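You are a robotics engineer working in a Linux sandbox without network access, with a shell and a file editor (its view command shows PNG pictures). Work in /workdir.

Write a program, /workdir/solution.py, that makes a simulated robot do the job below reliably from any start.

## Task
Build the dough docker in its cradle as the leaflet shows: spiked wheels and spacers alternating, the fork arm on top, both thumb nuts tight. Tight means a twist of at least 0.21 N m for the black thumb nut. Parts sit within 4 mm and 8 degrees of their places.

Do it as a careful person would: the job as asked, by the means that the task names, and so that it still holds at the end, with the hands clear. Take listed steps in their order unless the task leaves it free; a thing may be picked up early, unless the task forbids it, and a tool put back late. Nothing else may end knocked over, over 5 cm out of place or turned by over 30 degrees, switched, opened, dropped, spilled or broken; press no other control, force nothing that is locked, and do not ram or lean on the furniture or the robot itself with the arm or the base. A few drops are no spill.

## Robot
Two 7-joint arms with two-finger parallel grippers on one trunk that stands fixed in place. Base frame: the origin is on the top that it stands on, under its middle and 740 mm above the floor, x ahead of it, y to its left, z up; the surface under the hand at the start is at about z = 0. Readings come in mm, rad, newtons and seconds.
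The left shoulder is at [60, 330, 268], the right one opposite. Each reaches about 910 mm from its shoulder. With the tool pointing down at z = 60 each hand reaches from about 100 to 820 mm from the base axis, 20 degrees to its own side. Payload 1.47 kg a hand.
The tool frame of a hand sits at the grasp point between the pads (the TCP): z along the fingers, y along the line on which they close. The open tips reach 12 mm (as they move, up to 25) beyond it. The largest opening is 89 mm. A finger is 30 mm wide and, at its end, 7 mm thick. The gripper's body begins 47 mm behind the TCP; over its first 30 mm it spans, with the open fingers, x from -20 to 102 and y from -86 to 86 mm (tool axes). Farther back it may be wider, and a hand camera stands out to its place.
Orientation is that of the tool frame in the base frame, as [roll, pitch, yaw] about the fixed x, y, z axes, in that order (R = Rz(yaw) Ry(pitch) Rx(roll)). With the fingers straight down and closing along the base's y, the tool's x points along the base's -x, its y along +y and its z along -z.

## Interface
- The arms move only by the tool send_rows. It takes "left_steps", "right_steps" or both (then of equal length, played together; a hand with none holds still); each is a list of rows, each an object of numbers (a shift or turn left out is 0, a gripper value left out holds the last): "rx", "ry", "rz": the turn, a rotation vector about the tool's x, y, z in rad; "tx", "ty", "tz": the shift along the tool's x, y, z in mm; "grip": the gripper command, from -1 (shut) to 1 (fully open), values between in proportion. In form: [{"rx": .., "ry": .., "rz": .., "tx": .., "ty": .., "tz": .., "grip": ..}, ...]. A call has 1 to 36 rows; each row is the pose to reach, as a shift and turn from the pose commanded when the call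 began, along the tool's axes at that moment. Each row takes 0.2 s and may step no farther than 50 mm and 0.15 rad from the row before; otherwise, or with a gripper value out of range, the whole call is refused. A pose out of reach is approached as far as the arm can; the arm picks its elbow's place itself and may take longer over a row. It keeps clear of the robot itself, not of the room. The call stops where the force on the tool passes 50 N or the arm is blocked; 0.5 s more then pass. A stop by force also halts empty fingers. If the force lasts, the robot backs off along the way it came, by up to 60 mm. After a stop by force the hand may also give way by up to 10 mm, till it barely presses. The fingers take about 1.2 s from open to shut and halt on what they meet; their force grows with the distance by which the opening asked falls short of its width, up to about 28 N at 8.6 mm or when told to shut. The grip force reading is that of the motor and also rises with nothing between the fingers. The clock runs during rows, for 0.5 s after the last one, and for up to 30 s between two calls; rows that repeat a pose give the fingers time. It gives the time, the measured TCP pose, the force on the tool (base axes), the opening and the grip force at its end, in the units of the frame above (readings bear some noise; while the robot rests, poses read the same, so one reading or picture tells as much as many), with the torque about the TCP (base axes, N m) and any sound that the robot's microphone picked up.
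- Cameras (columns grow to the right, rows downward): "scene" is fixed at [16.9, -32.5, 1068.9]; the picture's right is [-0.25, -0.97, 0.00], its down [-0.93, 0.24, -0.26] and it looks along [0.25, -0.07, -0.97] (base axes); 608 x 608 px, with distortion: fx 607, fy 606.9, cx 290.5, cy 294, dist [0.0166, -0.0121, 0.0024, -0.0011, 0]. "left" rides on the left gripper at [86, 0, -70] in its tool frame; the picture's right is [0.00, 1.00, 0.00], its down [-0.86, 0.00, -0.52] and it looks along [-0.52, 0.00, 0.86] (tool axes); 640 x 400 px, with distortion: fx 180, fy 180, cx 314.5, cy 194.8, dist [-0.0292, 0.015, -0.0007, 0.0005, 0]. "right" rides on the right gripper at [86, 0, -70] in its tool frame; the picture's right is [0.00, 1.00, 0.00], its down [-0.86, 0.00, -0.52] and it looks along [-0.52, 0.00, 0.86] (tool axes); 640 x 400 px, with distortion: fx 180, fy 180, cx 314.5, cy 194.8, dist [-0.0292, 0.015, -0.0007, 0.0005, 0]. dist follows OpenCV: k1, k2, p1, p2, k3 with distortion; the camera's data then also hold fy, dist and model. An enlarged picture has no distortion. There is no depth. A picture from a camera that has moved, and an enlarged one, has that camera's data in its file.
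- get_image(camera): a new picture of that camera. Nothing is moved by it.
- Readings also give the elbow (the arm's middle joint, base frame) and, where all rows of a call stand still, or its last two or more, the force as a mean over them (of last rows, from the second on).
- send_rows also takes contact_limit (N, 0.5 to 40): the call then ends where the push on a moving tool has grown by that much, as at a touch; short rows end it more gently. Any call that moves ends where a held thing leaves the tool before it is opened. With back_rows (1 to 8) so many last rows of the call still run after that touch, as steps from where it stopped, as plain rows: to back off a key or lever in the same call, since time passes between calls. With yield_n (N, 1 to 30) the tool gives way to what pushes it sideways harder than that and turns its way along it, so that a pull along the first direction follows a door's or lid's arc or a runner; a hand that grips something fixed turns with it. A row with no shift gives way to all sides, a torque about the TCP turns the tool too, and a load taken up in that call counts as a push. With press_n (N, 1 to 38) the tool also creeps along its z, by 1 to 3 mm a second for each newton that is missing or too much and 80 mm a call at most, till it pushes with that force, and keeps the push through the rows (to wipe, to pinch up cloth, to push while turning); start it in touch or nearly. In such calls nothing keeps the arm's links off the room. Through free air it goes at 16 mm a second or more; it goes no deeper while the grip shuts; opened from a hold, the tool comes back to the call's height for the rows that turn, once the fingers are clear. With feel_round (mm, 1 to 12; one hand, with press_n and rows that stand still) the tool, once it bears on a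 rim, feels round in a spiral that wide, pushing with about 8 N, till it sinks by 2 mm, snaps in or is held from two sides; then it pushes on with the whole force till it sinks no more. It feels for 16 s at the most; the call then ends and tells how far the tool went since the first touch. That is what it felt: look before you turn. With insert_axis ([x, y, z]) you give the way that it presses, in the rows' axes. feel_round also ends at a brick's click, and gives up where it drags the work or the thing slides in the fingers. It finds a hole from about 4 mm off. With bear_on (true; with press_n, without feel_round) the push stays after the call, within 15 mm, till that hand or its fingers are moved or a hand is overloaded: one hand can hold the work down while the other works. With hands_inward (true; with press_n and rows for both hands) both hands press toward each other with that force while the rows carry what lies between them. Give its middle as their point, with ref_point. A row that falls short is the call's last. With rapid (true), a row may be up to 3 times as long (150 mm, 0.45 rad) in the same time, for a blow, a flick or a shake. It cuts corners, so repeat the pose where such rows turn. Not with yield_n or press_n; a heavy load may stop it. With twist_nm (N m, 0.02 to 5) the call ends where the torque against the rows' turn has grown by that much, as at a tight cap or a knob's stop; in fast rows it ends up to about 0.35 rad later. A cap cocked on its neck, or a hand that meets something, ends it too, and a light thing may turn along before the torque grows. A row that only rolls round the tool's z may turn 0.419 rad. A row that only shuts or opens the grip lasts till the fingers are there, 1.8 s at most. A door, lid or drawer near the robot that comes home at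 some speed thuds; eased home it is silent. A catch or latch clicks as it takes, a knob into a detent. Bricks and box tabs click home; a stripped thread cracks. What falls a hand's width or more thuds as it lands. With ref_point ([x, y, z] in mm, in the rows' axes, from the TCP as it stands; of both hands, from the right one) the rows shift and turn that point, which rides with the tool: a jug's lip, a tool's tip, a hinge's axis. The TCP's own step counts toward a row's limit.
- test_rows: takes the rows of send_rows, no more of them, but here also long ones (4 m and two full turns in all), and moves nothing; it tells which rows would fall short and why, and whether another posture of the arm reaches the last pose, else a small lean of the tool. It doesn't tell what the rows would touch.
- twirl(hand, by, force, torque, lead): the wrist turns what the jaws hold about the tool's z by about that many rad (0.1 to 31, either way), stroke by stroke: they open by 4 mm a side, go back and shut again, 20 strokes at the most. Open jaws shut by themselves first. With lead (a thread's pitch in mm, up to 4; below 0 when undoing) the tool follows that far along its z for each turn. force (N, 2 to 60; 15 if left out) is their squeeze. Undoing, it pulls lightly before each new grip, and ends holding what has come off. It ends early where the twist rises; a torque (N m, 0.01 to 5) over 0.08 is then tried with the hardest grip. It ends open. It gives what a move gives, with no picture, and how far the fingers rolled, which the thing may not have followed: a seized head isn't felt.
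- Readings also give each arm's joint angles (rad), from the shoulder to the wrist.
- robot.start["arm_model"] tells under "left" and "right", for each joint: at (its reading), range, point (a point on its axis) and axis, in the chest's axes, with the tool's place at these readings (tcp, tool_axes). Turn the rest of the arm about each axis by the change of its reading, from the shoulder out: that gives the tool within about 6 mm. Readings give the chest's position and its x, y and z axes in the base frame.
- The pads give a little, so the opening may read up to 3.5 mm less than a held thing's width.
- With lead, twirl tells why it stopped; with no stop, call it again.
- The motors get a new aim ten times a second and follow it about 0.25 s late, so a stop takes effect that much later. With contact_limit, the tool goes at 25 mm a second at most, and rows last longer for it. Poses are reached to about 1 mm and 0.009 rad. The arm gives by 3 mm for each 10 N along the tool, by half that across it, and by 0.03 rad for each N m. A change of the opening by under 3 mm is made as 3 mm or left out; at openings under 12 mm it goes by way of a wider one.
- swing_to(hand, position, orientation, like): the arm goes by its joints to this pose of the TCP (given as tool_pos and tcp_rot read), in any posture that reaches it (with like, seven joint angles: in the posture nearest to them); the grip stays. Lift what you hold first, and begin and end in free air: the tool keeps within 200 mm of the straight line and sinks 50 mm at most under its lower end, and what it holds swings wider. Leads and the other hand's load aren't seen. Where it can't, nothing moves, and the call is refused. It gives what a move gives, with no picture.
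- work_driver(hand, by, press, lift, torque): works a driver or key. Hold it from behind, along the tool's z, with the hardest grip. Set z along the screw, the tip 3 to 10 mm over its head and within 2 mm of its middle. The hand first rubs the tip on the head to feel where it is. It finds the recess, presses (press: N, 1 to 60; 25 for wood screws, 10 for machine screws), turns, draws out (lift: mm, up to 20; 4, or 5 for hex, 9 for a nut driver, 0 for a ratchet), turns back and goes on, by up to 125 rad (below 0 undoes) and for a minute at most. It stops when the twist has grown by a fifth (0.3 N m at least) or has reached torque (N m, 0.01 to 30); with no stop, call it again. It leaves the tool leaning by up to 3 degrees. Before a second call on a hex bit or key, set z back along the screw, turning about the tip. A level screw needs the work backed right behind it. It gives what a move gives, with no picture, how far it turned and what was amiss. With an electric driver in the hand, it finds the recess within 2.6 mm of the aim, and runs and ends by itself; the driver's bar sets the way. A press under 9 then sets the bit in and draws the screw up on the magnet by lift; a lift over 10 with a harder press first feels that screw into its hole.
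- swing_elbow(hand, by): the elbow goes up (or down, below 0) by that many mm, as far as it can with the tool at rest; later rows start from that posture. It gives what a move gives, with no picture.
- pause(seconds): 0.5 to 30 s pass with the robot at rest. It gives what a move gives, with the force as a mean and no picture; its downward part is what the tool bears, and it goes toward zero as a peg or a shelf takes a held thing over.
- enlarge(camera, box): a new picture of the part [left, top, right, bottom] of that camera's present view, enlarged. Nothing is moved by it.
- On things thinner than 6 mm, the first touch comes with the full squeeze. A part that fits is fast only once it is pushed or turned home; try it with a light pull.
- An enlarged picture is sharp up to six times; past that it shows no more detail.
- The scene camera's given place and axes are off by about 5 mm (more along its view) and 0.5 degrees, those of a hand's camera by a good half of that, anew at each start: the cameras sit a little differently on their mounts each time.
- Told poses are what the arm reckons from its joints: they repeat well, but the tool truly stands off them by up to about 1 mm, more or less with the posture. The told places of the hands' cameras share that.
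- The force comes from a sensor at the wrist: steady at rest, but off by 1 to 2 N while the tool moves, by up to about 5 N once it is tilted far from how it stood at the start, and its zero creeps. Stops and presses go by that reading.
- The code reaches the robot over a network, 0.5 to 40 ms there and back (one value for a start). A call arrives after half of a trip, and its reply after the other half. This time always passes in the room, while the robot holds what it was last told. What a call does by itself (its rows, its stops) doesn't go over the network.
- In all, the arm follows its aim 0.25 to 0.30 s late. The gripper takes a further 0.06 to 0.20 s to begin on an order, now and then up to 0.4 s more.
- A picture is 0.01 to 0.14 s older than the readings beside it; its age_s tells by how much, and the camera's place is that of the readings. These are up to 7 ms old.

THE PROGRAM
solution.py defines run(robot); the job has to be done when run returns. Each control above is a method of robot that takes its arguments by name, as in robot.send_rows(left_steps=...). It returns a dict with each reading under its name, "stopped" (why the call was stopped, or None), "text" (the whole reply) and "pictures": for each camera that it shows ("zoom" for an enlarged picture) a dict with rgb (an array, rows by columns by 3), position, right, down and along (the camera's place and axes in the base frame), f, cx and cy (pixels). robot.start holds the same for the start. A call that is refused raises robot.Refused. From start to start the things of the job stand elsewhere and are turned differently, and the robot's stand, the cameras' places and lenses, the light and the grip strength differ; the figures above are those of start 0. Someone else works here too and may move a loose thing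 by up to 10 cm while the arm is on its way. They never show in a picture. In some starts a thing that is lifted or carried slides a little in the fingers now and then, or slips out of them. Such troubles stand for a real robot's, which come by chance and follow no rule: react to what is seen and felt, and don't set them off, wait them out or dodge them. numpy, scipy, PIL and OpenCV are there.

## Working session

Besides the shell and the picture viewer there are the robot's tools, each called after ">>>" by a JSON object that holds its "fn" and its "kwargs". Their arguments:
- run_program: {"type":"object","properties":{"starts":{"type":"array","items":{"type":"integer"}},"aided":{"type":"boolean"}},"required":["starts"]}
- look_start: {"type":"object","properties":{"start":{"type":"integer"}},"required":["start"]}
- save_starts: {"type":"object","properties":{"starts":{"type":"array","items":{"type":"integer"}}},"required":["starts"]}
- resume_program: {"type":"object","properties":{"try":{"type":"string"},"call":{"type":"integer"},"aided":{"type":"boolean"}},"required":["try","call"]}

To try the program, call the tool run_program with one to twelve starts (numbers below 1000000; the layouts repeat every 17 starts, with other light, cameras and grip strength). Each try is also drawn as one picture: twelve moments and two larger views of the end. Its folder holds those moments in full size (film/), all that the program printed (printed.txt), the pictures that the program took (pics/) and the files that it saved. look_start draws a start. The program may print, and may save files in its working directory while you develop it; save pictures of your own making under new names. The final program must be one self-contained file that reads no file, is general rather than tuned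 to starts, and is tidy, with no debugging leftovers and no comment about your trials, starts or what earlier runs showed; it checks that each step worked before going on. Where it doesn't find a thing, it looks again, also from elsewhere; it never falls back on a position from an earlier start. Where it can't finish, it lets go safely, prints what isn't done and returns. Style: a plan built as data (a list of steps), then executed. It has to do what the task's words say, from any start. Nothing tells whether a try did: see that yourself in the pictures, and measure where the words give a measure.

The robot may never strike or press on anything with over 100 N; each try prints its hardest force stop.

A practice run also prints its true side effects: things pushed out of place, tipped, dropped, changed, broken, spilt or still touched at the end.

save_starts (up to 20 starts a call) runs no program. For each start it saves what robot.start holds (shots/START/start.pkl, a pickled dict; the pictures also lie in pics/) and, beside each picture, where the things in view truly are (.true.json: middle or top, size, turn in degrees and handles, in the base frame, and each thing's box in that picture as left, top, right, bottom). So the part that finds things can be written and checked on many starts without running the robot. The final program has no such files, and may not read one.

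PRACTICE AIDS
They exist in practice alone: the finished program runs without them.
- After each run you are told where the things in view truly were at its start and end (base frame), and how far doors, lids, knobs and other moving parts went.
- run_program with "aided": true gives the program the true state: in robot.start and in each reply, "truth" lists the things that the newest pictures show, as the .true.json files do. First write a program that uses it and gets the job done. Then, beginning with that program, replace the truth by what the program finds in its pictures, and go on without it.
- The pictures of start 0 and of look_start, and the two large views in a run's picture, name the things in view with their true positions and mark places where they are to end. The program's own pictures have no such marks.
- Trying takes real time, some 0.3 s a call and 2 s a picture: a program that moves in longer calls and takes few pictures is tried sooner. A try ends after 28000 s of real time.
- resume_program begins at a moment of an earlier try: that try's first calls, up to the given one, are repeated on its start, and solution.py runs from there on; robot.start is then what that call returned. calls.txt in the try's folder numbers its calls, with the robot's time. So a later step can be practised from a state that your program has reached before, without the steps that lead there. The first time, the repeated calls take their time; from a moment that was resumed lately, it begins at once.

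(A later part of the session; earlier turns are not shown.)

```bash
cd /workdir && cat src/a_base.py src/b_shapes.py src/c_parts.py
```

```text
"""Builds the dough docker in its cradle: frame, wheels and spacers, fork arm, thumb nuts.

Lengths are in mm, angles in rad, poses are 4 x 4 matrices in the base frame.
"""
import functools
import itertools
import math
from dataclasses import dataclass

import cv2
import numpy as np
from scipy import ndimage
from scipy.spatial.transform import Rotation

# ---------------------------------------------------------------- geometry

UP = np.array([0.0, 0.0, 1.0])


class Trouble(Exception):
    """A step did not work out."""


def wrap(angle, period=2 * math.pi):
    return (angle + period / 2) % period - period / 2


def unit(vector):
    return vector / np.linalg.norm(vector, axis=-1, keepdims=True)


def pose(position=(0, 0, 0), turn=(0, 0, 0)):
    """A pose from a position and a rotation vector."""
    result = np.eye(4)
    result[:3, :3] = cv2.Rodrigues(np.array(turn, float))[0]
    result[:3, 3] = position
    return result


def upright(position, yaw=0.0):
    return pose(position, (0, 0, yaw))


def shifted(frame, shift):
    result = frame.copy()
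    result[:3, 3] += shift
    return result


def turn_of(frame):
    return Rotation.from_matrix(frame[:3, :3]).as_rotvec()


def yaw_of(frame):
    return math.atan2(frame[1, 0], frame[0, 0])


def tilt_of(frame):
    return math.acos(np.clip(frame[2, 2], -1, 1))


def apply(frame, points):
    return np.asarray(points, float) @ frame[:3, :3].T + frame[:3, 3]


def inverse(frame):
    return np.linalg.inv(frame)


def tool_pose(position, heading, lean=0.0):
    """Fingers down, the camera looking toward `heading`; a lean above 0 raises the camera."""
    return upright(position, heading) @ np.diag([-1.0, 1.0, -1.0, 1.0]) @ pose(turn=(0, lean, 0))


def heading_of(tool):
    return math.atan2(-tool[0, 1], tool[1, 1])


def twist_between(start, end):
    """The shift and the rotation vector that lead from one pose to another, in the first one's axes."""
    change = inverse(start) @ end
    return np.array([change[:3, 3], turn_of(change)])


def between(start, end, pace):
    """Poses along the straight way from one pose to another, at most `pace` mm apart."""
    twist = twist_between(start, end)
    count = max(math.ceil(max(np.linalg.norm(twist, axis=1) * (1, 200)) / pace), 1)
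    return [start @ pose(*twist * (index + 1) / count) for index in range(count)]


def level_distance(one, other):
    return math.hypot(one[0] - other[0], one[1] - other[1])


def grid(*axes):
    """All points of the lattice spanned by the given coordinates."""
    return np.stack(np.meshgrid(*axes, indexing="ij"), -1).reshape(-1, len(axes)).astype(float)


def compass(angles):
    angles = np.asarray(angles, float)
    return np.stack([np.cos(angles), np.sin(angles), np.zeros_like(angles)], -1)


# ---------------------------------------------------------------- solids and their edges

@dataclass
class Solid:
    """A box, or a cylinder about its z, given by its middle's pose and its half sizes."""
    frame: np.ndarray
    half: np.ndarray
    round: bool = False

    def at(self, frame):
        return Solid(frame @ self.frame, self.half, self.round)

    def local(self, points):
        return (points - self.frame[:3, 3]) @ self.frame[:3, :3]

    def distance(self, points):
        """The points' distances from the surface, below 0 inside."""
        local = np.abs(self.local(points))
        if self.round:
            local = np.stack([np.hypot(local[..., 0], local[..., 1]), local[..., 2]], -1)
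        over = local - self.half[-local.shape[-1]:]
        return np.linalg.norm(np.maximum(over, 0), axis=-1) + np.minimum(over.max(-1), 0)

    def hides(self, eye, points, swell):
        """Which points lie behind this solid, grown by `swell`, as seen from the eye."""
        start = self.local(eye)
        way = self.local(points) - start + 1e-9
        half = self.half + swell
        near, far = np.sort([(-half - start) / way, (half - start) / way], axis=0)
        enter, leave = np.maximum(near.max(-1), 0), np.minimum(far.min(-1), 1)
        if self.round:
            square = (way[:, :2] ** 2).sum(-1)
            middle = -(way[:, :2] @ start[:2]) / square
            spread = np.sqrt(np.maximum(middle ** 2 - (start[:2] @ start[:2] - half[0] ** 2) / square, 0))
            enter, leave = np.maximum(enter, middle - spread), np.minimum(leave, middle + spread)
        return enter < leave

    def skin(self, spacing):
        """Points spread over the surface."""
        counts = np.ceil(2 * self.half / spacing).astype(int) + 1
        points = grid(*(np.linspace(-1, 1, count) for count in counts))
        points = points[np.abs(points).max(1) == 1]
        if self.round:
            points[:, :2] /= np.maximum(np.linalg.norm(points[:, :2], axis=1, keepdims=True), 1)
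        return apply(self.frame, points * self.half)


def box(x, y, z):
    spans = np.sort(np.array([x, y, z], float))
    return Solid(pose(spans.mean(1)), (spans[:, 1] - spans[:, 0]) / 2)


def cylinder(radius, z, frame=np.eye(4)):
    return Solid(frame @ pose((0, 0, np.mean(z))), np.array([radius, radius, (z[1] - z[0]) / 2]), True)


def rod(start, end, radius):
    way = end - start
    turn = unit(np.cross(UP, way) + 1e-9) * math.acos(unit(way)[2])
    return cylinder(radius, (0, np.linalg.norm(way)), pose(start, turn))


def clearance(points, solids):
    """The least distance of the points from the solids, if under 30 mm."""
    few = points[::max(len(points) // 400, 1)]
    return min((solid.distance(points).min() for solid in solids if solid.distance(few).min() < 60), default=30.0)


# A sample of an edge is a row of seven: a point, the edge's direction there and a radius. With a
# radius the point lies on the axis of something round, whose outline shows that far beside it.

def ring(radius, z, count=24):
    angles = np.arange(count) * 2 * math.pi / count
    return np.column_stack([radius * compass(angles) + z * UP, compass(angles + math.pi / 2), np.zeros(count)])


def stroke(start, end, count, radii=(0, 0)):
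    start, end = np.array(start, float), np.array(end, float)
    parts = (np.arange(count)[:, None] + 0.5) / count
    return np.column_stack([start + parts * (end - start), np.tile(unit(end - start), (count, 1)),
                            radii[0] + parts * (radii[1] - radii[0])])


def flanks(start, end, radii, count):
    return np.vstack([stroke(start, end, count, side * np.array(radii)) for side in (1, -1)])


def rectangle(x, y, z, counts):
    corners = [(x[0], y[0], z), (x[1], y[0], z), (x[1], y[1], z), (x[0], y[1], z)]
    return np.vstack([stroke(corners[side - 1], corners[side], counts[1 - side % 2]) for side in range(4)])


def placed(frame, *edges):
    edges = np.vstack(edges)
    return np.column_stack([apply(frame, edges[:, :3]), edges[:, 3:6] @ frame[:3, :3].T, edges[:, 6]])


# ---------------------------------------------------------------- the parts

@dataclass(eq=False)
class Shape:
    """What a kind of thing looks like and how much room it takes, in its own frame."""
    name: str
    solids: list                # hide its own edges
    edges: np.ndarray
    count: int = 1
    rim: list = ()              # take up room as well
    holder: list = ()           # what it stands on at first
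    period: float = 2 * math.pi  # it looks the same after this turn about z; 0 for any turn
    reversible: bool = False
    face: float = None          # the height of the edges that give it away from above
    tint: str = None            # the colour that gives it away
    floors: tuple = ()          # heights that it may rest on
    tilts: tuple = ()           # tilts, in degrees, that it may rest at
    width: float = 0.0          # between the jaws

    def __post_init__(self):
        self.bulk = [*self.solids, *self.rim]
        self.hull = np.vstack([solid.skin(max(solid.half) / 4) for solid in self.bulk])
        self.size = float(np.linalg.norm(self.hull, axis=1).max())

    def foot(self, frame):
        """The height of its lowest point in that pose."""
        return float(apply(frame, self.hull)[:, 2].min())


BOARD_TOP = 14.0
AXLE, POST = pose((-85, 0, 0)), pose((-25, 0, 0))
COLLAR_TOP, SHOULDER, STUD_TOP, HANDLE_HEIGHT = 11.0, 137.6, 154.6, 74.0
SEAT = pose((20.2, 0, 0))
POCKET_DEPTH = 8.0


def model_frame():
    handle = pose((0, 0, HANDLE_HEIGHT), (0, math.pi / 2, 0))
    solids = [box((-100, -10), (-13, 13), (0, 7.2)), cylinder(10.5, (0, COLLAR_TOP), AXLE),
              cylinder(13.5, (1, 96), handle), cylinder(9.5, (-3, 100), handle), cylinder(5, (-25, 0), handle)]
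    edges = [rectangle((-99.5, -10.5), (-12.5, 12.5), 7.6, (10, 5)), placed(AXLE, ring(10.5, COLLAR_TOP, 16)),
             placed(handle, flanks((0, 0, 3), (0, 0, 94), (13.5, 13.5), 10), ring(13.5, 1, 16), ring(13.5, 96, 16))]
    for column, radius in ((AXLE, 6.0), (POST, 7.0)):
        solids += [cylinder(radius, (0, SHOULDER - 1), column), cylinder(3, (SHOULDER - 1, STUD_TOP - 1), column)]
        edges.append(placed(column, flanks((0, 0, 15), (0, 0, 134), (radius, radius), 8), ring(2, STUD_TOP, 16),
                            flanks((0, 0, 140), (0, 0, 153), (3, 3), 3), ring(radius, SHOULDER - 1, 16),
                            ring(radius - 1, SHOULDER, 16)))
    stand = [box((-115, 90), (-80, 25), (-4, 0)), box((58, 78), (-14, 14), (0, 60))]
    return Shape("frame", solids, np.vstack(edges), holder=stand, tint="blue", floors=(18, 23), width=27.0)


def model_cradle():
    solids = [box((-125, 125), (-50, 50), (-9, 0)), box((76, 93), (-20, 20), (0, 60))]
    edges = [rectangle((-124.2, 124.2), (-49.2, 49.2), 0, (14, 7))]
    for side in (1, -1):
        solids += [box((-86.8, 17.2), (14 * side, 20 * side), (0, POCKET_DEPTH)),
                   box((-34.8 + 46 * side, -34.8 + 52 * side), (-20, 20), (0, POCKET_DEPTH)),
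                   box((76, 93), (14.7 * side, 20 * side), (60, 74))]
    for length, width in ((51.9, 19.9), (46.0, 14.0)):
        edges += [rectangle((-34.8 - length, -34.8 + length), (-width, width), z, (12, 6)) for z in (0, 7.8)]
    return Shape("cradle", solids, np.vstack(edges), face=7.8, floors=(BOARD_TOP,))


def model_wheel():
    spike = np.vstack([flanks((18.5, 0, 0), (26, 0, 0), (3.2, 2.3), 2), stroke((28.5, -1, 0), (28.5, 1, 0), 1)])
    edges = [ring(17, 4.3), ring(6.5, 4.3, 16), *(placed(upright(0, k * math.pi / 6), spike) for k in range(12))]
    peg = [box((-30, 30), (-30, 30), (-17, -13)), cylinder(10, (-13, -5)), cylinder(5.5, (-5, 5))]
    return Shape("spiked wheel", [cylinder(17, (-4.3, 4.3))], np.vstack(edges), 7,
                 rim=[cylinder(28.5, (-2, 2)), cylinder(16, (-5, 5))], holder=peg, period=math.pi / 6,
                 reversible=True, face=0.0, floors=(26, BOARD_TOP, 0), tilts=(15, 30, 50), width=54.7)


def model_spacer():
    edges = [flanks((0, 0, -3.8), (0, 0, 3.8), (12.5, 12.5), 3)]
    for z in (3.8, -3.8):
        edges += [ring(12.5, z), ring(6.5, z, 16)]
    return Shape("spacer", [cylinder(12.5, (-3.8, 3.8))], np.vstack(edges), 6, rim=[cylinder(11.8, (-4.5, 4.5))],
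                 period=0, reversible=True, tint="blue", floors=(BOARD_TOP, 0), tilts=(22, 45, 68, 90), width=25.0)


def model_fork():
    edges = [rectangle((-44.6, 44.6), (-12.6, 12.6), 3, (10, 4)),
             *(placed(pose((x, 0, 0)), ring(4, 3, 20)) for x in (-30, 30))]
    rails = [box((x - 3, x + 3), (-19, 19), (-11, -3)) for x in (-15, 15)]
    return Shape("fork arm", [box((-45, 45), (-13, 13), (-3, 3))], np.vstack(edges), holder=rails, period=math.pi,
                 reversible=True, face=3.0, floors=(26, BOARD_TOP, 0), tilts=(15, 30), width=26.0)


def model_nut():
    edges = [ring(14.4, 9), ring(4, 9, 16), ring(14.8, -3.2), flanks((0, 0, -3), (0, 0, 8), (14.8, 14.8), 4),
             ring(6.8, -9, 16), flanks((0, 0, -9), (0, 0, -4), (7, 7), 2)]
    return Shape("thumb nut", [cylinder(14.4, (-3.2, 9)), cylinder(6.8, (-9, -3))], np.vstack(edges), 2, period=0,
                 face=9.0, tint="dark", floors=(BOARD_TOP, 0), tilts=(22, 45, 68, 90, 120, 150, 180), width=30.0)


def model_board():
    """The work board, with its top's middle as the origin; its holder is the room around it."""
    leaflet = Solid(pose((258, 255, 113), (0, 0.53, 0)), np.array([15.0, 225, 155]))
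    room = [box((-900, 900), (-1200, 1400), (-100, -BOARD_TOP)), box((-900, 900), (-900, -582), (-100, 1500)),
            box((365, 900), (-1200, 1400), (-100, 1500)), box((-300, 900), (800, 1400), (-100, 500)),
            cylinder(130, (-20, 30), pose((-15, 700, 0))), leaflet]
    return Shape("board", [box((-160, 160), (-455, 455), (-BOARD_TOP, 0))],
                 rectangle((-160, 160), (-455, 455), 0, (20, 50)), holder=room)


FRAME, CRADLE, WHEEL, SPACER, FORK, NUT, BOARD = (model() for model in (
    model_frame, model_cradle, model_wheel, model_spacer, model_fork, model_nut, model_board))


@dataclass(eq=False)
class Thing:
    """A thing whose pose is known."""
    shape: Shape
    frame: np.ndarray

    @property
    def position(self):
        return self.frame[:3, 3]

    @property
    def solids(self):
        return [solid.at(self.frame) for solid in self.shape.bulk]

    @property
    def hull(self):
        return apply(self.frame, self.shape.hull)
```

```bash
cd /workdir && cat src/d_view.py src/e_fit.py
```

```text
# ---------------------------------------------------------------- pictures

FAINT_EDGE = 0.08


def camera_frame(picture):
    """The told pose of a picture's camera: x to the right, y down, z along its view."""
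    result = np.eye(4)
    axes = np.column_stack([picture["right"], picture["down"], picture["along"]])
    result[:3, :3] = Rotation.from_matrix(axes).as_matrix()
    result[:3, 3] = picture["position"]
    return result


def lookup(image, pixels):
    """An image's values at pixels given in an array of rows by columns by 2."""
    return cv2.remap(image, pixels.astype(np.float32), None, cv2.INTER_LINEAR, borderMode=cv2.BORDER_REPLICATE)


def slant_field(image, sigma):
    """Each pixel's edge normal at twice its angle, as long as the edge is clear (0 to 1)."""
    dx, dy = (cv2.Sobel(image, -1, *order, scale=1 / 8) for order in ((1, 0), (0, 1)))
    xx, yy, xy = (dx * dx).sum(-1), (dy * dy).sum(-1), (dx * dy).sum(-1)
    faint = (FAINT_EDGE * (image.mean(-1) + 20) / (2 * sigma + 1)) ** 2
    return np.dstack([xx - yy, 2 * xy]) / (xx + yy + faint)[..., None]


def slant(directions):
    """What slant_field holds on a clear edge that runs in the given direction."""
    x, y = unit(directions).T
    return np.column_stack([y * y - x * x, -2 * x * y])


class View:
    """A picture, its camera's pose, and the solids known to stand in front of the camera."""

    def __init__(self, picture, mend=np.eye(4), screens=()):
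        self.rgb = picture["rgb"]
        self.frame = camera_frame(picture) @ mend
        self.focal = np.array([picture["f"], picture.get("fy", picture["f"])])
        self.middle = np.array([picture["cx"], picture["cy"]])
        self.distortion = picture.get("dist")
        self.size = np.array(self.rgb.shape[1::-1])
        self.screens = list(screens)
        self.blurred, self.slants = {}, {}

    @property
    def eye(self):
        return self.frame[:3, 3]

    def project(self, points):
        local = (np.asarray(points, float) - self.eye) @ self.frame[:3, :3]
        flat = local[..., :2] / np.maximum(local[..., 2:], 1e-3)
        if self.distortion is not None:
            square = np.minimum((flat ** 2).sum(-1, keepdims=True), 5.0)
            flat = flat * (1 + self.distortion[0] * square + self.distortion[1] * square ** 2)
        return self.middle + self.focal * flat

    def grain(self, point):
        """The size of a pixel at a point."""
        return max(float((point - self.eye) @ self.frame[:3, 2]), 1.0) / self.focal[0]

    def shows(self, points):
        pixels = self.project(points)
        seen = ((pixels > 3) & (pixels < self.size - 4)).all(-1)
        for screen in self.screens:
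            seen &= ~screen.hides(self.eye, points, 0.7)
        return seen

    def blur(self, pixels):
        """The picture blurred by about that many pixels, and the exact number."""
        sigma = 2 ** (round(2 * math.log2(max(pixels, 0.7))) / 2)
        if sigma not in self.blurred:
            self.blurred[sigma] = cv2.GaussianBlur(self.rgb.astype(np.float32), (0, 0), sigma)
        return self.blurred[sigma], sigma

    def onto(self, point, height):
        """Where the line of sight through a point meets a height."""
        return self.eye + (point - self.eye) * (height - self.eye[2]) / (point[2] - self.eye[2])

    def from_above(self, xs, ys, height):
        """The picture redrawn on a level lattice (rows along y), and where it is valid."""
        points = grid(xs, ys, [height])
        pixels = self.project(points).reshape(len(xs), len(ys), 2).transpose(1, 0, 2)
        return lookup(self.blur(0)[0], pixels), self.shows(points).reshape(len(xs), len(ys)).T

    def outline(self, shape, frame):
        """The visible edge points of a shape, and the way across the edge at each."""
        edges = placed(frame, shape.edges)
        across = np.cross(edges[:, 3:6], unit(edges[:, :3] - self.eye))
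        seen = np.linalg.norm(across, axis=1) > 0.15
        across = unit(across + 1e-9)
        points = edges[:, :3] + across * edges[:, 6:]
        seen &= self.shows(points)
        for solid in shape.solids:
            seen &= ~solid.at(frame).hides(self.eye, points, -0.25)
        return points, across, seen

    def edges_near(self, points, across, reach):
        """For each point, how far across the likeliest edge lies, and how clear it is from 0 to 1."""
        grain = self.grain(points.mean(0))
        step = max(reach / 8, grain / 2)
        image, sigma = self.blur(0.8 * step / grain)
        offsets = np.arange(-10, 11) * step
        profile = lookup(image, self.project(points[:, None] + across[:, None] * offsets[:, None]))
        slope = np.linalg.norm(profile[:, 2:] - profile[:, :-2], axis=-1)
        contrast = slope * (sigma + 0.5) * grain / step / (profile.mean((1, 2))[:, None] + 20)
        clear = (contrast ** 2 / (contrast ** 2 + FAINT_EDGE ** 2))[:, 1:-1]
        before, here, after = slope[:, :-2], slope[:, 1:-1], slope[:, 2:]
        peaks = (here > before) & (here >= after)
        where = offsets[2:-2] + step * (before - after) / np.minimum(2 * (before + after) - 4 * here, -1e-6)
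        merit = peaks * clear * np.sqrt(here) * np.exp(-(offsets[2:-2] / (6 * step)) ** 2)
        best = np.arange(len(points)), merit.argmax(1)
        return (where * peaks)[best], (clear * peaks)[best]

    def agreement(self, shape, frame, shifts, scale):
        """For each shift of a shape, how well the picture's edges run along its outline, up to 1."""
        points, across, seen = self.outline(shape, frame)
        if seen.sum() < 8:
            return np.zeros(len(shifts))
        points, along = points[seen], np.cross(unit(points - self.eye), across)[seen]
        image, sigma = self.blur(scale / self.grain(frame[:3, 3]))
        if sigma not in self.slants:
            self.slants[sigma] = slant_field(image, sigma)
        wanted = slant(self.project(points + 0.1 * along) - self.project(points))
        found = lookup(self.slants[sigma], self.project(points + shifts[:, None]))
        return np.einsum("spk,pk->s", found, wanted) / max(len(points), 0.3 * len(seen))


# ---------------------------------------------------------------- fitting shapes to pictures

# How far a pose may be off: along and about the thing's own x, y and z.
LYING = np.array([8, 8, 1.5, 0.01, 0.01, 0.2])
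ANYHOW = np.array([8, 8, 8, 0.3, 0.3, 0.2])
CAMERA_PLAY = np.array([3, 3, 3, 0.006, 0.006, 0.006])


def fit(shape, frame, views, spread, reach=3.0, camera_spread=np.zeros(6)):
    """Draws a shape onto the edges within reach in the views. With a camera spread it also moves
    their cameras, all by the same step. Returns the shape's pose and that step."""
    scale = np.r_[spread, camera_spread]
    moved, mend = np.zeros(12), np.eye(4)
    for reach in np.r_[np.geomspace(reach, 0.6, 2 + round(2 * math.log2(reach / 0.6))), 0.6]:
        slopes, offsets, weights, tolerances = [], [], [], []
        for view in views:
            points, across, seen = view.outline(shape, frame)
            if seen.sum() < 8:
                continue
            points, across = points[seen], across[seen]
            offset, clear = view.edges_near(points, across, reach)
            twists = []
            for origin in (frame, view.frame):
                normal = across @ origin[:3, :3]
                twists.append(np.hstack([normal, np.cross(apply(inverse(origin), points), normal)]))
            slopes.append(np.hstack([twists[0], -twists[1]]) * scale)
            offsets.append(offset)
            noise = 0.05 + 0.1 * reach + 0.5 * view.grain(frame[:3, 3])
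            weights.append(clear / noise ** 2 * min(1, 25 / len(points)))
            tolerances.append(np.full(len(points), 1.5 * noise + 0.1 * reach))
        if not slopes:
            break
        slopes, offsets, weights, tolerances = map(np.concatenate, (slopes, offsets, weights, tolerances))
        step = np.zeros(12)
        for leniency in (3, 2, 1, 1):
            weighed = slopes.T * weights / (1 + ((offsets - slopes @ step) / (leniency * tolerances)) ** 2) ** 2
            step = np.linalg.solve(weighed @ slopes + np.eye(12), weighed @ offsets - moved)
        moved += step
        own, camera = (pose(*twist) for twist in (step * scale).reshape(2, 2, 3))
        frame, mend = frame @ own, mend @ camera
        for view in views:
            view.frame = view.frame @ camera
    return frame, mend


def support(shape, frame, views):
    """The share of a shape's outline that lies on clear edges which run its way, from 0 to 1."""
    shares = []
    for view in views:
        points, across, seen = view.outline(shape, frame)
        if seen.sum() >= 8:
            offset, clear = view.edges_near(points[seen], across[seen], 0.6)
            grain = view.grain(frame[:3, 3])
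            close = np.mean(clear * np.exp(-(offset / (0.35 + grain)) ** 2))
            along = view.agreement(shape, frame, np.zeros((1, 3)), 0.3)[0]
            shares.append(math.sqrt(max(close * along, 0)))
    return float(np.mean(shares)) if shares else 0.0


def best_match(shape, guesses, shifts, views, spread, tries=4):
    """Tries each guessed pose at each shift and fits the likeliest. Returns support and pose."""
    ranked = []
    for guess in guesses:
        scores = sum(view.agreement(shape, guess, shifts, 1.0) for view in views)
        ranked.append((scores.max(), shifted(guess, shifts[scores.argmax()])))
    ranked.sort(key=lambda entry: -entry[0])
    fitted = [fit(shape, guess, views, spread)[0] for _, guess in ranked[:tries]]
    return max(((support(shape, frame, views), frame) for frame in fitted), key=lambda entry: entry[0])


def level_shifts(radius):
    steps = np.arange(-radius, radius + 0.1, 1.5)
    return grid(steps, steps, [0])


def stances(shape, spot, view, tilts):
    """Poses in which a shape may rest on the view's line of sight through a spot, turned about like it."""
    yaws = (-0.09, 0, 0.09) if shape.period and tilts == (0,) else (0,)
    for tilt, yaw, floor in itertools.product(np.radians(tilts), yaws, shape.floors):
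        for bearing in np.arange(12 if 0 < tilt < 3 else 1) * math.pi / 6:
            frame = pose(turn=tilt * compass(bearing)) @ upright(0, yaw_of(spot) + yaw)
            yield shifted(frame, view.onto(spot[:3, 3], floor - shape.foot(frame)))


def recognise(shape, spot, views, radius=7.5):
    """The pose of a shape near a spot, lying flat or else in any way, with its support."""
    shifts = level_shifts(radius)
    best = best_match(shape, stances(shape, spot, views[0], (0,)), shifts, views, LYING * (1, 1, 3, 2, 2, 1))
    if best[0] < PLAIN and shape.tilts:
        tilted = best_match(shape, stances(shape, spot, views[0], shape.tilts), shifts, views, ANYHOW, 6)
        if tilted[0] > best[0] + 0.03:
            return tilted
    return best


PLAIN = 0.8


def outline_spots(shape, view, xs, ys):
    """Poses where the picture, seen from above, has edges like those of the shape's face."""
    height = shape.floors[0] - shape.foot(np.eye(4))
    image, valid = view.from_above(xs, ys, height + shape.face)
    field = (slant_field(cv2.GaussianBlur(image, (0, 0), 0.8), 1.2) * valid[..., None]).astype(np.float32)
    edges = shape.edges[np.abs(shape.edges[:, 2] - shape.face) < 0.5]
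    edges[:, :3] += np.cross(edges[:, 3:6], UP) * edges[:, 6:]
    pitch = xs[1] - xs[0]
    half = math.ceil(np.linalg.norm(edges[:, :2], axis=1).max() / pitch) + 1
    field = np.pad(field, ((half, half), (half, half), (0, 0)))
    yaws = np.linspace(0, shape.period, max(math.ceil(shape.period * half / 3), 1), endpoint=False)
    best, best_yaw = np.zeros(valid.shape), np.zeros(valid.shape)
    for yaw in yaws:
        turned = placed(upright(0, yaw), edges)
        pattern = np.zeros((2 * half + 1, 2 * half + 1, 2), np.float32)
        columns, rows = np.round(turned[:, :2] / pitch).astype(int).T + half
        np.add.at(pattern, (rows, columns), slant(turned[:, 3:5]) / len(edges))
        score = cv2.matchTemplate(field, pattern, cv2.TM_CCORR)
        best_yaw[score > best] = yaw
        best = np.maximum(best, score)
    rows, columns = np.nonzero((best == ndimage.maximum_filter(best, 25)) & (best > 0.4))
    order = np.argsort(-best[rows, columns])[:shape.count + 4]
    return [upright((xs[columns[k]], ys[rows[k]], height), best_yaw[rows[k], columns[k]]) for k in order]


def blueness(rgb):
    return (rgb[..., 2] - rgb[..., 0]) / (rgb[..., 2] + rgb[..., 0] + 20)


def tint_spots(shape, view, xs, ys):
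    """Poses where the picture has a patch of the shape's colour and of about its size."""
    height = 18 + HANDLE_HEIGHT if shape is FRAME else BOARD_TOP + 4
    image, valid = view.from_above(xs, ys, height)
    if shape.tint == "blue":
        mask = blueness(image) > 0.17
    else:
        red = image[..., 0].astype(np.uint8)
        mask = red < 0.72 * cv2.medianBlur(red, 71)
    mask = ndimage.binary_opening(ndimage.binary_fill_holes(mask & valid), iterations=2)
    labels, count = ndimage.label(mask)
    spots = []
    for index in range(1, count + 1):
        rows, columns = np.nonzero(labels == index)
        points = np.column_stack([xs[columns], ys[rows], np.full(len(rows), height)])
        area = len(points) * (xs[1] - xs[0]) ** 2
        if shape is FRAME and area > 1500:
            long_way = np.linalg.eigh(np.cov(points[:, :2].T))[1][:, 1]
            for turn in (0, math.pi):
                yaw = math.atan2(long_way[1], long_way[0]) + turn
                spots.append(upright(points.mean(0), yaw) @ pose((-48.5, 0, -HANDLE_HEIGHT)))
        elif shape is not FRAME and 120 < area < 2000:
            spots.append(pose(points.mean(0)))
    return spots


def spots(shape, view, middle, extent):
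    """Poses worth trying for a shape within a square of the picture."""
    xs, ys = (np.arange(-extent, extent, 1.2) + value for value in middle[:2])
    return ((outline_spots(shape, view, xs, ys) if shape.face is not None else [])
            + (tint_spots(shape, view, xs, ys) if shape.tint else []))
```

```bash
cd /workdir && cat src/f_arm.py dev.py d2.py dims.py sheet.py t5.py
```

```text
# ---------------------------------------------------------------- the arms

FULL_OPENING = 88.8
FINGER_HALF_WIDTH = 15.0


def tip_reach(opening):
    """How far the finger tips stand beyond the TCP; they swing on links 55 mm long."""
    return math.sqrt(55.0 ** 2 - (opening / 2 - 8.9) ** 2) - 30.0


def hand_solids(opening, spare=0.0):
    """The gripper in the tool frame. `spare` widens the fingers, and the rest by three times as much."""
    tip, inner, wide = tip_reach(opening), opening / 2, 3 * spare
    solids = [box((-24 - wide, 24 + wide), (-52 - wide, 52 + wide), (-100, -47 + wide))]
    for side in (1, -1):
        for half_width, thickness, z in ((FINGER_HALF_WIDTH, 7, (-38, 0)), (10, 13, (-45, -15)),
                                         (16, 17, (-75, -38)), (10, 42 + spare, (-95, -48))):
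            solids.append(box((-half_width - spare, half_width + spare),
                              (side * inner, side * (inner + thickness + spare)), tip + np.array(z)))
    return solids


@functools.lru_cache(None)
def hand_cloud(opening):
    """Points on the gripper, its camera and its flange, with some room to spare."""
    behind = [box((-45, 45), (-60, 60), (-200, -100)), box((-65, -25), (-26, 26), (-128, -70)),
              box((25, 108), (-30, 30), (-125, -43))]
    return np.vstack([solid.skin(6) for solid in hand_solids(opening, 1.5)] + [solid.skin(8) for solid in behind])


class Kinematics:
    """One arm's chain of joints, from the robot's own arm model."""

    def __init__(self, model, chest):
        self.rest = np.array(model["at"])
        self.limits = np.array(model["range"])
        self.points = np.array(model["point"]) + chest
        self.axes = unit(np.array(model["axis"]))
        self.tool = pose(np.array(model["tcp"]) + chest, turn_of(np.array(model["tool_axes"]).T))
        self.shoulder = self.points[0]

    def forward(self, joints):
        """The tool's pose, and a point on each joint's axis with that axis."""
        chain, points, axes = np.eye(4), [], []
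        for point, axis, angle in zip(self.points, self.axes, joints - self.rest):
            points.append(apply(chain, point))
            axes.append(chain[:3, :3] @ axis)
            link = pose(turn=axis * angle)
            link[:3, 3] = point - link[:3, :3] @ point
            chain = chain @ link
        return chain @ self.tool, np.array(points), np.array(axes)

    def solve(self, target, swivel=0.0, near=None):
        """Joint angles for a tool pose with the elbow up and the third joint at `swivel`, or None."""
        reach = target[:3, 3] - 220 * target[:3, 2] - self.shoulder
        if np.linalg.norm(reach) > 800:
            return None
        if near is None:
            bearing = math.atan2(reach[1], reach[0]) - swivel * np.sign(self.axes[0, 2])
            joints = np.array([bearing * np.sign(self.axes[0, 2]), 0.0, swivel, 2.0, 0.0, 1.2, 0.0])
            tool, _, axes = self.forward(joints)
            joints[6] = yaw_of(inverse(tool) @ target) * np.sign(axes[6] @ tool[:3, 2])
        else:
            joints = np.array(near, float)
        free = [0, 1, 3, 4, 5, 6]
        for _ in range(15):
            tool, points, axes = self.forward(joints)
            spin = cv2.Rodrigues(target[:3, :3] @ tool[:3, :3].T)[0].ravel()
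            error = np.r_[(target[:3, 3] - tool[:3, 3]) / 300, spin]
            if np.abs(error).max() < 5e-4:
                if near is None:
                    joints[6] = wrap(joints[6])
                return joints
            jacobian = np.vstack([np.cross(axes, tool[:3, 3] - points).T / 300, axes.T])[:, free]
            step = np.linalg.solve(jacobian.T @ jacobian + 1e-4 * np.eye(6), jacobian.T @ error)
            joints[free] += step * min(1.0, 0.5 / np.abs(step).max())
        return None

    def easy(self, joints, slack):
        """Whether a posture keeps away from the joints' ends and from a stretched elbow."""
        return (joints is not None and joints[3] > 0.35 + slack
                and np.minimum(joints - self.limits[:, 0], self.limits[:, 1] - joints).min() > slack)

    def trace(self, joints, start, end, slack):
        """The posture after a straight move, or None if the arm could not keep its elbow up on it."""
        for target in between(start, end, 35):
            joints, before = self.solve(target, near=joints), joints
            if not self.easy(joints, slack) or np.abs(joints - before).max() > 0.45:
                return None
        return joints

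    def spine(self, joints):
        """The shoulder, the elbow, the wrist and the flange."""
        tool, points, _ = self.forward(joints)
        return np.array([points[1], points[3], points[5], apply(tool, (0, 0, -200))])


class Arm:
    """One arm with its gripper and its camera."""

    def __init__(self, robot, readings, name):
        self.robot, self.readings, self.name = robot, readings, name
        self.kinematics = Kinematics(robot.start["arm_model"][name], np.array(robot.start["chest position"]))
        self.lens = robot.start["pictures"][name]
        self.mount = inverse(self.tool) @ camera_frame(self.lens)
        self.mend = np.eye(4)       # the camera's true pose in its told frame
        self.aim = self.tool        # the pose last commanded
        self.load = None            # the thing held, posed in the tool frame
        outward = np.sign(self.kinematics.shoulder[1] * self.kinematics.axes[0, 2])
        self.parking = np.array([0.7 * outward, -0.85, 0.0, 2.25, 0.0, 1.74, 0.0])

    def read(self, what):
        return np.array(self.readings[f"{self.name}_{what}"], float)

    @property
    def tool(self):
        return pose(self.read("tool_pos"), Rotation.from_euler("xyz", self.read("tcp_rot")).as_rotvec())

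    @property
    def joints(self):
        return self.read("joint angles")

    @property
    def opening(self):
        return float(np.clip(self.read("grip_width"), 0, FULL_OPENING))

    @property
    def cloud(self):
        """Points on the hand and on what it holds, in the tool frame."""
        return np.vstack([hand_cloud(round(self.opening)), *([self.load.hull] if self.load else [])])

    @property
    def parked(self):
        return np.abs(self.joints - self.parking).max() < 0.3

    def solids(self, joints):
        """The room that the arm takes in a posture."""
        spine, tool = self.kinematics.spine(joints), self.kinematics.forward(joints)[0]
        return [*(rod(start, end, 65) for start, end in zip(spine, spine[1:])),
                box((-60, 105), (-86, 86), (-200, 25)).at(tool)]

    def note(self, reply, aim=None):
        """Takes in a reply's readings, keeps track of the commanded pose, and tells why the call stopped."""
        self.readings.update(reply)
        self.aim = self.tool
        if aim is not None and not reply["stopped"]:
            if (np.linalg.norm(twist_between(aim, self.aim), axis=1) > (5, 0.04)).any():
                raise Trouble(f"the {self.name} hand fell short of its aim")
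            self.aim = aim
        if self.load and self.opening < self.load.shape.width - 8:
            name, self.load = self.load.shape.name, None
            raise Trouble(f"the {name} slipped out of the fingers")
        return reply["stopped"]

    def send(self, rows, aim=None, **options):
        return self.note(self.robot.send_rows(**{f"{self.name}_steps": rows}, **options), aim)

    def can_reach(self, target):
        return self.kinematics.trace(self.joints, self.aim, target, 0.04) is not None

    def line(self, target, pace=25.0, **options):
        """Moves straight to a pose, by about `pace` mm a row; tells why it stopped early, if it did."""
        if not self.can_reach(target):
            raise Trouble(f"the {self.name} arm cannot follow a straight line there")
        count = min(len(between(self.aim, target, pace)), 36)
        twist = twist_between(self.aim, target).ravel()
        rows = [dict(zip(("tx", "ty", "tz", "rx", "ry", "rz"), (twist * (row + 1) / count).tolist()))
                for row in range(count)]
        return self.send(rows, target, **options)

    def glide(self, target):
        """Moves straight through what should be free air, ready to stop at a touch."""
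        if self.line(target, 10.0, contact_limit=7.0):
            raise Trouble(f"the {self.name} hand met something on its way")

    def swing(self, joints, target=None):
        target = self.kinematics.forward(joints)[0] if target is None else target
        orientation = Rotation.from_matrix(target[:3, :3]).as_euler("xyz")
        reply = self.robot.swing_to(hand=self.name, position=target[:3, 3].tolist(),
                                    orientation=orientation.tolist(), like=joints.tolist())
        if self.note(reply, target):
            raise Trouble(f"the {self.name} arm was stopped: {reply['stopped']}")

    def open_to(self, opening):
        self.load = None
        if abs(opening - self.opening) > 2:
            self.send([{"grip": float(np.clip(2 * opening / FULL_OPENING - 1, -1, 1))}], self.aim)

    def wide_view(self, tool):
        """What the camera would take in with the tool at that pose."""
        view = View(self.lens, screens=[solid.at(tool) for solid in hand_solids(self.opening)])
        view.frame = tool @ self.mount @ self.mend
        return view

    def look(self, points):
        """An enlarged picture that holds the given points."""
        wide = self.wide_view(self.tool)
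        pixels = wide.project(points)
        low = np.clip(np.floor(pixels.min(0)), 0, wide.size - 16)
        high = np.clip(np.ceil(pixels.max(0)), low + 16, wide.size)
        reply = self.robot.enlarge(camera=self.name, box=[int(edge) for edge in (*low, *high)])
        return View(reply["pictures"]["zoom"], self.mend, wide.screens)


import pickle,json,glob,numpy as np,cv2
from PIL import Image
from lib0 import project
def start(i): return pickle.load(open(f'shots/{i}/start.pkl','rb'))
def truth(i):
    T={}
    for c in ('scene','left','right'):
        for t in json.load(open(f'shots/{i}/pics/000_{c}.true.json'))['things']: T[(t['name'],tuple(t['centre']))]=t
    return list(T.values())
def log(run):
    return pickle.load(open(glob.glob(f'runs/{run:03d}_*/log.pkl')[0],'rb'))
def ortho(p,c,z,hx,hy,res,yaw=0,grid=None):
    """x (local) to the right, y up"""
    xs=np.arange(-hx,hx,res); ys=np.arange(hy,-hy,-res); U,V=np.meshgrid(xs,ys)
    X=np.stack([c[0]+U*np.cos(yaw)-V*np.sin(yaw),c[1]+U*np.sin(yaw)+V*np.cos(yaw),0*U+z],-1)
    uv=project(p,X).astype(np.float32); uv[((X-p['position'])@p['along'])<=0]=-9
    im=cv2.remap(p['rgb'],uv[...,0],uv[...,1],cv2.INTER_CUBIC)
    if grid:
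        for g in np.arange(-2000,2000,grid):
            u=int(round((g+hx)/res)); v=int(round((hy-g)/res))
            if 0<=u<im.shape[1]: im[::4,u]=(255,0,0); cv2.putText(im,'%g'%g,(u+2,12),0,.4,(255,255,0))
            if 0<=v<im.shape[0]: im[v,::4]=(255,0,0); cv2.putText(im,'%g'%g,(2,v-2),0,.4,(255,255,0))
    return im
def tile(ims,out,cols=3):
    w=max(i.shape[1] for i in ims);h=max(i.shape[0] for i in ims); rows=(len(ims)+cols-1)//cols
    M=np.zeros((h*rows,w*min(cols,len(ims)),3),np.uint8)
    for k,i in enumerate(ims):
        if i.ndim==2: i=np.dstack([i]*3)
        M[(k//cols)*h:(k//cols)*h+i.shape[0],(k%cols)*w:(k%cols)*w+i.shape[1]]=i
    Image.fromarray(M).save(out)
def ray(p,u,v):
    K=np.array([[p['f'],0,p['cx']],[0,p.get('fy',p['f']),p['cy']],[0,0,1]])
    x,y=cv2.undistortPoints(np.array([[[u,v]]],float),K,np.array(p.get('dist',np.zeros(5)),float)).ravel()
    d=x*p['right']+y*p['down']+p['along']; return p['position'],d/np.linalg.norm(d)
def tri(*obs):
    A=np.zeros((3,3));b=np.zeros(3)
    for p,u,v in obs:
        o,d=ray(p,u,v); M=np.eye(3)-np.outer(d,d); A+=M;b+=M@o
    X=np.linalg.solve(A,b); return X.round(1),[np.round(project(p,X)-(u,v),1).tolist() for p,u,v in obs]
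def onz(p,u,v,z):
    o,d=ray(p,u,v); return (o+d*(z-o[2])/d[2]).round(1)
import pickle,glob,json,re,math,numpy as np,cv2
from PIL import Image
from dev import tile, truth, start
import core
from core import *
np.set_printoptions(precision=2,suppress=True,linewidth=200)
def load(run,st=None):
    f=sorted(glob.glob(f'runs/{run:03d}_start{"*" if st is None else st}/log.pkl'))[0]
    D=pickle.load(open(f,'rb')); D['pics']={}
    for c in D['calls']:
        for k,p in c['reply']['pictures'].items():
            p['rgb']=cv2.imdecode(p['png'],1); p['cam']=c['args']['camera']; p['state']=c['state']; D['pics'][c['n']]=p
    return D
def view_old(D,n,mend=np.eye(4)):
    p=D['pics'][n]; c=p['cam']
    if c=='scene': return View(p)
    s=D['start']; T=pose(s[c+'_tool_pos'],Rotation.from_euler('xyz',s[c+'_tcp_rot']).as_rotvec())
    mount=inverse(T)@camera_frame(s['pictures'][c])
    return View(p,mend,camera_frame(p)@inverse(mount),p['state'][c+'_grip_width'])
def ortho(v,c,z,hx,hy,res,yaw=0,grid=None):
    xs=np.arange(-hx,hx,res); ys=np.arange(hy,-hy,-res); U,V=np.meshgrid(xs,ys)
    X=np.stack([c[0]+U*np.cos(yaw)-V*np.sin(yaw),c[1]+U*np.sin(yaw)+V*np.cos(yaw),0*U+z],-1)
    uv=v.project(X).astype(np.float32)
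    im=np.clip(cv2.remap(v.rgb,uv[...,0],uv[...,1],cv2.INTER_CUBIC),0,255).astype(np.uint8)
    if grid:
        for g in np.arange(-2000,2000,grid):
            u=int(round((g+hx)/res)); w=int(round((hy-g)/res))
            if 0<=u<im.shape[1]: im[::4,u]=(255,0,0); cv2.putText(im,'%g'%g,(u+2,12),0,.4,(255,255,0))
            if 0<=w<im.shape[0]: im[w,::4]=(255,0,0); cv2.putText(im,'%g'%g,(2,w-2),0,.4,(255,255,0))
    return im
def F(i): return np.array([t for t in truth(i%17) if t['name']=='docker frame'][0]['centre'])
def label(im,s):
    im=np.ascontiguousarray(im); cv2.putText(im,str(s),(4,im.shape[0]-6),0,.5,(0,255,0),1); return im
from d2 import *
from scipy.optimize import least_squares
from types import SimpleNamespace as NS
def hand(w):
    t=tip_reach(w); S=[box((-25,25),(-52,52),(-100,-44))]
    for s in (1,-1): S+=[box((-15,15),(s*w/2,s*(w/2+7)),(t-38,t)),box((-10,10),(s*w/2,s*(w/2+13)),(t-45,t-15)),box((-15,15),(s*w/2,s*(w/2+17)),(t-75,t-38)),box((-10,10),(s*w/2,s*(w/2+42)),(t-95,t-50))]
    return S
def V(D,n,mend=np.eye(4)):
    p=D['pics'][n]; c=p['cam']
    if c=='scene': return View(p)
    s=D['start']; T=pose(s[c+'_tool_pos'],Rotation.from_euler('xyz',s[c+'_tcp_rot']).as_rotvec())
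    mount=inverse(T)@camera_frame(s['pictures'][c]); tool=camera_frame(p)@inverse(mount)
    v=View(p,mend,[x.at(tool) for x in hand(p['state'][c+'_grip_width'])]); v.told=camera_frame(p); v.tool=tool; v.n=n
    return v
def bundle(make,dims,free,P,views,mend=np.eye(4),dof=(1,1,1,0,0,1),cal=False,reaches=(4,3,2,1.5,1,.7,.5,.5),jit=.3):
    dims=dict(dims); P=P.copy(); mend=mend.copy(); dof=np.array(dof,float); nv=len(views); J=np.zeros((nv,3))
    for reach in reaches:
        sh=make(NS(**dims)); obs=[]
        for v,j in zip(views,J):
            v.frame=shifted(v.told@mend,j); X,A,seen=v.outline(sh,P); idx=np.flatnonzero(seen)
            if len(idx)==0: obs.append(None); continue
            off,cl=v.edges_near(X[idx],A[idx],reach); Tg=X[idx]+A[idx]*off[:,None]
            obs.append((idx,apply(inverse(v.frame),Tg),A[idx]@v.frame[:3,:3],cl/(0.05+.4*v.grain(X[idx].mean(0)))))
        fr=free if reach<=2 else []
        def un(x):
            d=dict(dims); 
            for k,dx in zip(fr,x[12+3*nv:]): d[k]+=dx
            return d,P@pose(x[:3]*dof[:3],x[3:6]*dof[3:]/100),mend@pose(x[6:9]*cal,x[9:12]*cal/100),x[12:12+3*nv].reshape(-1,3)
        def res(x,split=False):
            d,Q,m,jj=un(x); E=placed(Q,make(NS(**d)).edges); out=[]
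            for v,o,j in zip(views,obs,jj):
                if o is None: continue
                idx,Tg,A,w=o; f=shifted(v.told@m,j); e=E[idx]; ac=unit(np.cross(e[:,3:6],e[:,:3]-f[:3,3])); X=apply(inverse(f),e[:,:3]+ac*e[:,6:])
                r=((X-Tg)*A).sum(1); c=max(reach/4,.15)
                out.append(r if split else np.sign(r)*np.sqrt(np.log1p((r/c)**2))*c*w/3)
            if split: return out
            return np.concatenate(out+[x[:12]*.05,x[12+3*nv:]*.05,jj.ravel()/jit])
        x=np.zeros(12+3*nv+len(fr)); x[12:12+3*nv]=J.ravel()
        x=least_squares(res,x,max_nfev=8).x; R=res(x,True); dims,P,mend,J=un(x)
    for v,j in zip(views,J): v.frame=shifted(v.told@mend,j)
    print('dims',{k:round(float(dims[k]),2) for k in free}); print('pose',P[:3,3],'yaw %.2f tilt %.2f'%(np.degrees(yaw_of(P)),np.degrees(tilt_of(P))),'mend',mend[:3,3],np.degrees(turn_of(mend)),'mad',np.array([np.median(np.abs(r)) for r in R]),'jit',np.abs(J).max(0))
    return dims,P,mend
def draw(v,sh,P,scale=1,crop=True,gamma=.7,size=None):
    X,A,seen=v.outline(sh,P); uv=v.project(X[seen]); im=(255*(v.rgb/255.)**gamma).astype(np.uint8); o=np.zeros(2)
    if crop and len(uv):
        lo=np.maximum(uv.min(0)-20,0).astype(int); hi=(uv.max(0)+20).astype(int); im=im[lo[1]:hi[1],lo[0]:hi[0]]; o=lo
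    if size: scale=min(size[0]/im.shape[1],size[1]/im.shape[0])
    im=cv2.resize(im,None,fx=scale,fy=scale,interpolation=cv2.INTER_CUBIC)
    for p in (uv-o+.5)*scale-.5: cv2.circle(im,tuple((p*16).astype(int).tolist()),18,(255,0,0),-1,cv2.LINE_AA,4)
    return label(im,getattr(v,'n',''))
import sys
from d2 import *
run=int(sys.argv[1]); st=int(sys.argv[2]); D=load(run,st)
ns=[int(a) for a in sys.argv[3:]] or sorted(D['pics'])
if len(ns)==2 and ns[1]<0: ns=[n for n in sorted(D['pics']) if ns[0]<=n<=-ns[1]]
cols=4 if len(ns)>6 else (3 if len(ns)>4 else 2); w={4:400,3:500,2:640}[cols]; h=w*5//8
ims=[]
for n in ns[:24]:
    im=D['pics'][n]['rgb']; k=min(w/im.shape[1],h/im.shape[0]); ims.append(label(cv2.resize(im,None,fx=k,fy=k,interpolation=cv2.INTER_AREA),n))
tile(ims,'v/a.png',cols)
from dims import *
import time,sys
ims=[]
for st in map(int,sys.argv[1:]):
  D=load(10,st); T=truth(st); f=F(st); B=upright((f[0]-115,f[1]+310,14))
  for n in (2,5,7):
    v=V(D,n); v.screens+=[s.at(B) for s in BOARD.holder[1:]]
    mid=v.onto(v.eye+v.frame[:3,2],14); im=v.rgb.copy()
    for sh in (FRAME,CRADLE,WHEEL,SPACER,FORK,NUT):
        t=time.time(); sp=spots(sh,v,mid,330); t1=time.time(); out=[]
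        for s in sp:
            sc,P=recognise(sh,s,[v]); c=P[:3,3]
            e=min([np.linalg.norm((np.array(x['centre'])-c)[:2]) for x in T if sh.name in x['name']],default=-1)
            out.append('%.2f(e%.0f z%.0f t%.0f%s)'%(sc,e,c[2],np.degrees(tilt_of(P)),' %d,%d'%tuple(c[:2]) if e<0 else ''))
            if sc>.5:
                X,A,seen=v.outline(sh,P)
                for p in v.project(X[seen]): cv2.circle(im,tuple(p.round().astype(int).tolist()),0,(255,0,0))
                cv2.putText(im,'%s%.0f'%(sh.name[:3],sc*100),tuple(v.project(c).astype(int).tolist()),0,.4,(0,255,0))
        if sp: print(st,n,sh.name[:6],'%.1f+%.1fs'%(t1-t,time.time()-t1),*out)
    ims.append(im)
tile([cv2.resize(i,None,fx=.83,fy=.83,interpolation=cv2.INTER_AREA) for i in ims],'v/a.png',3)
```

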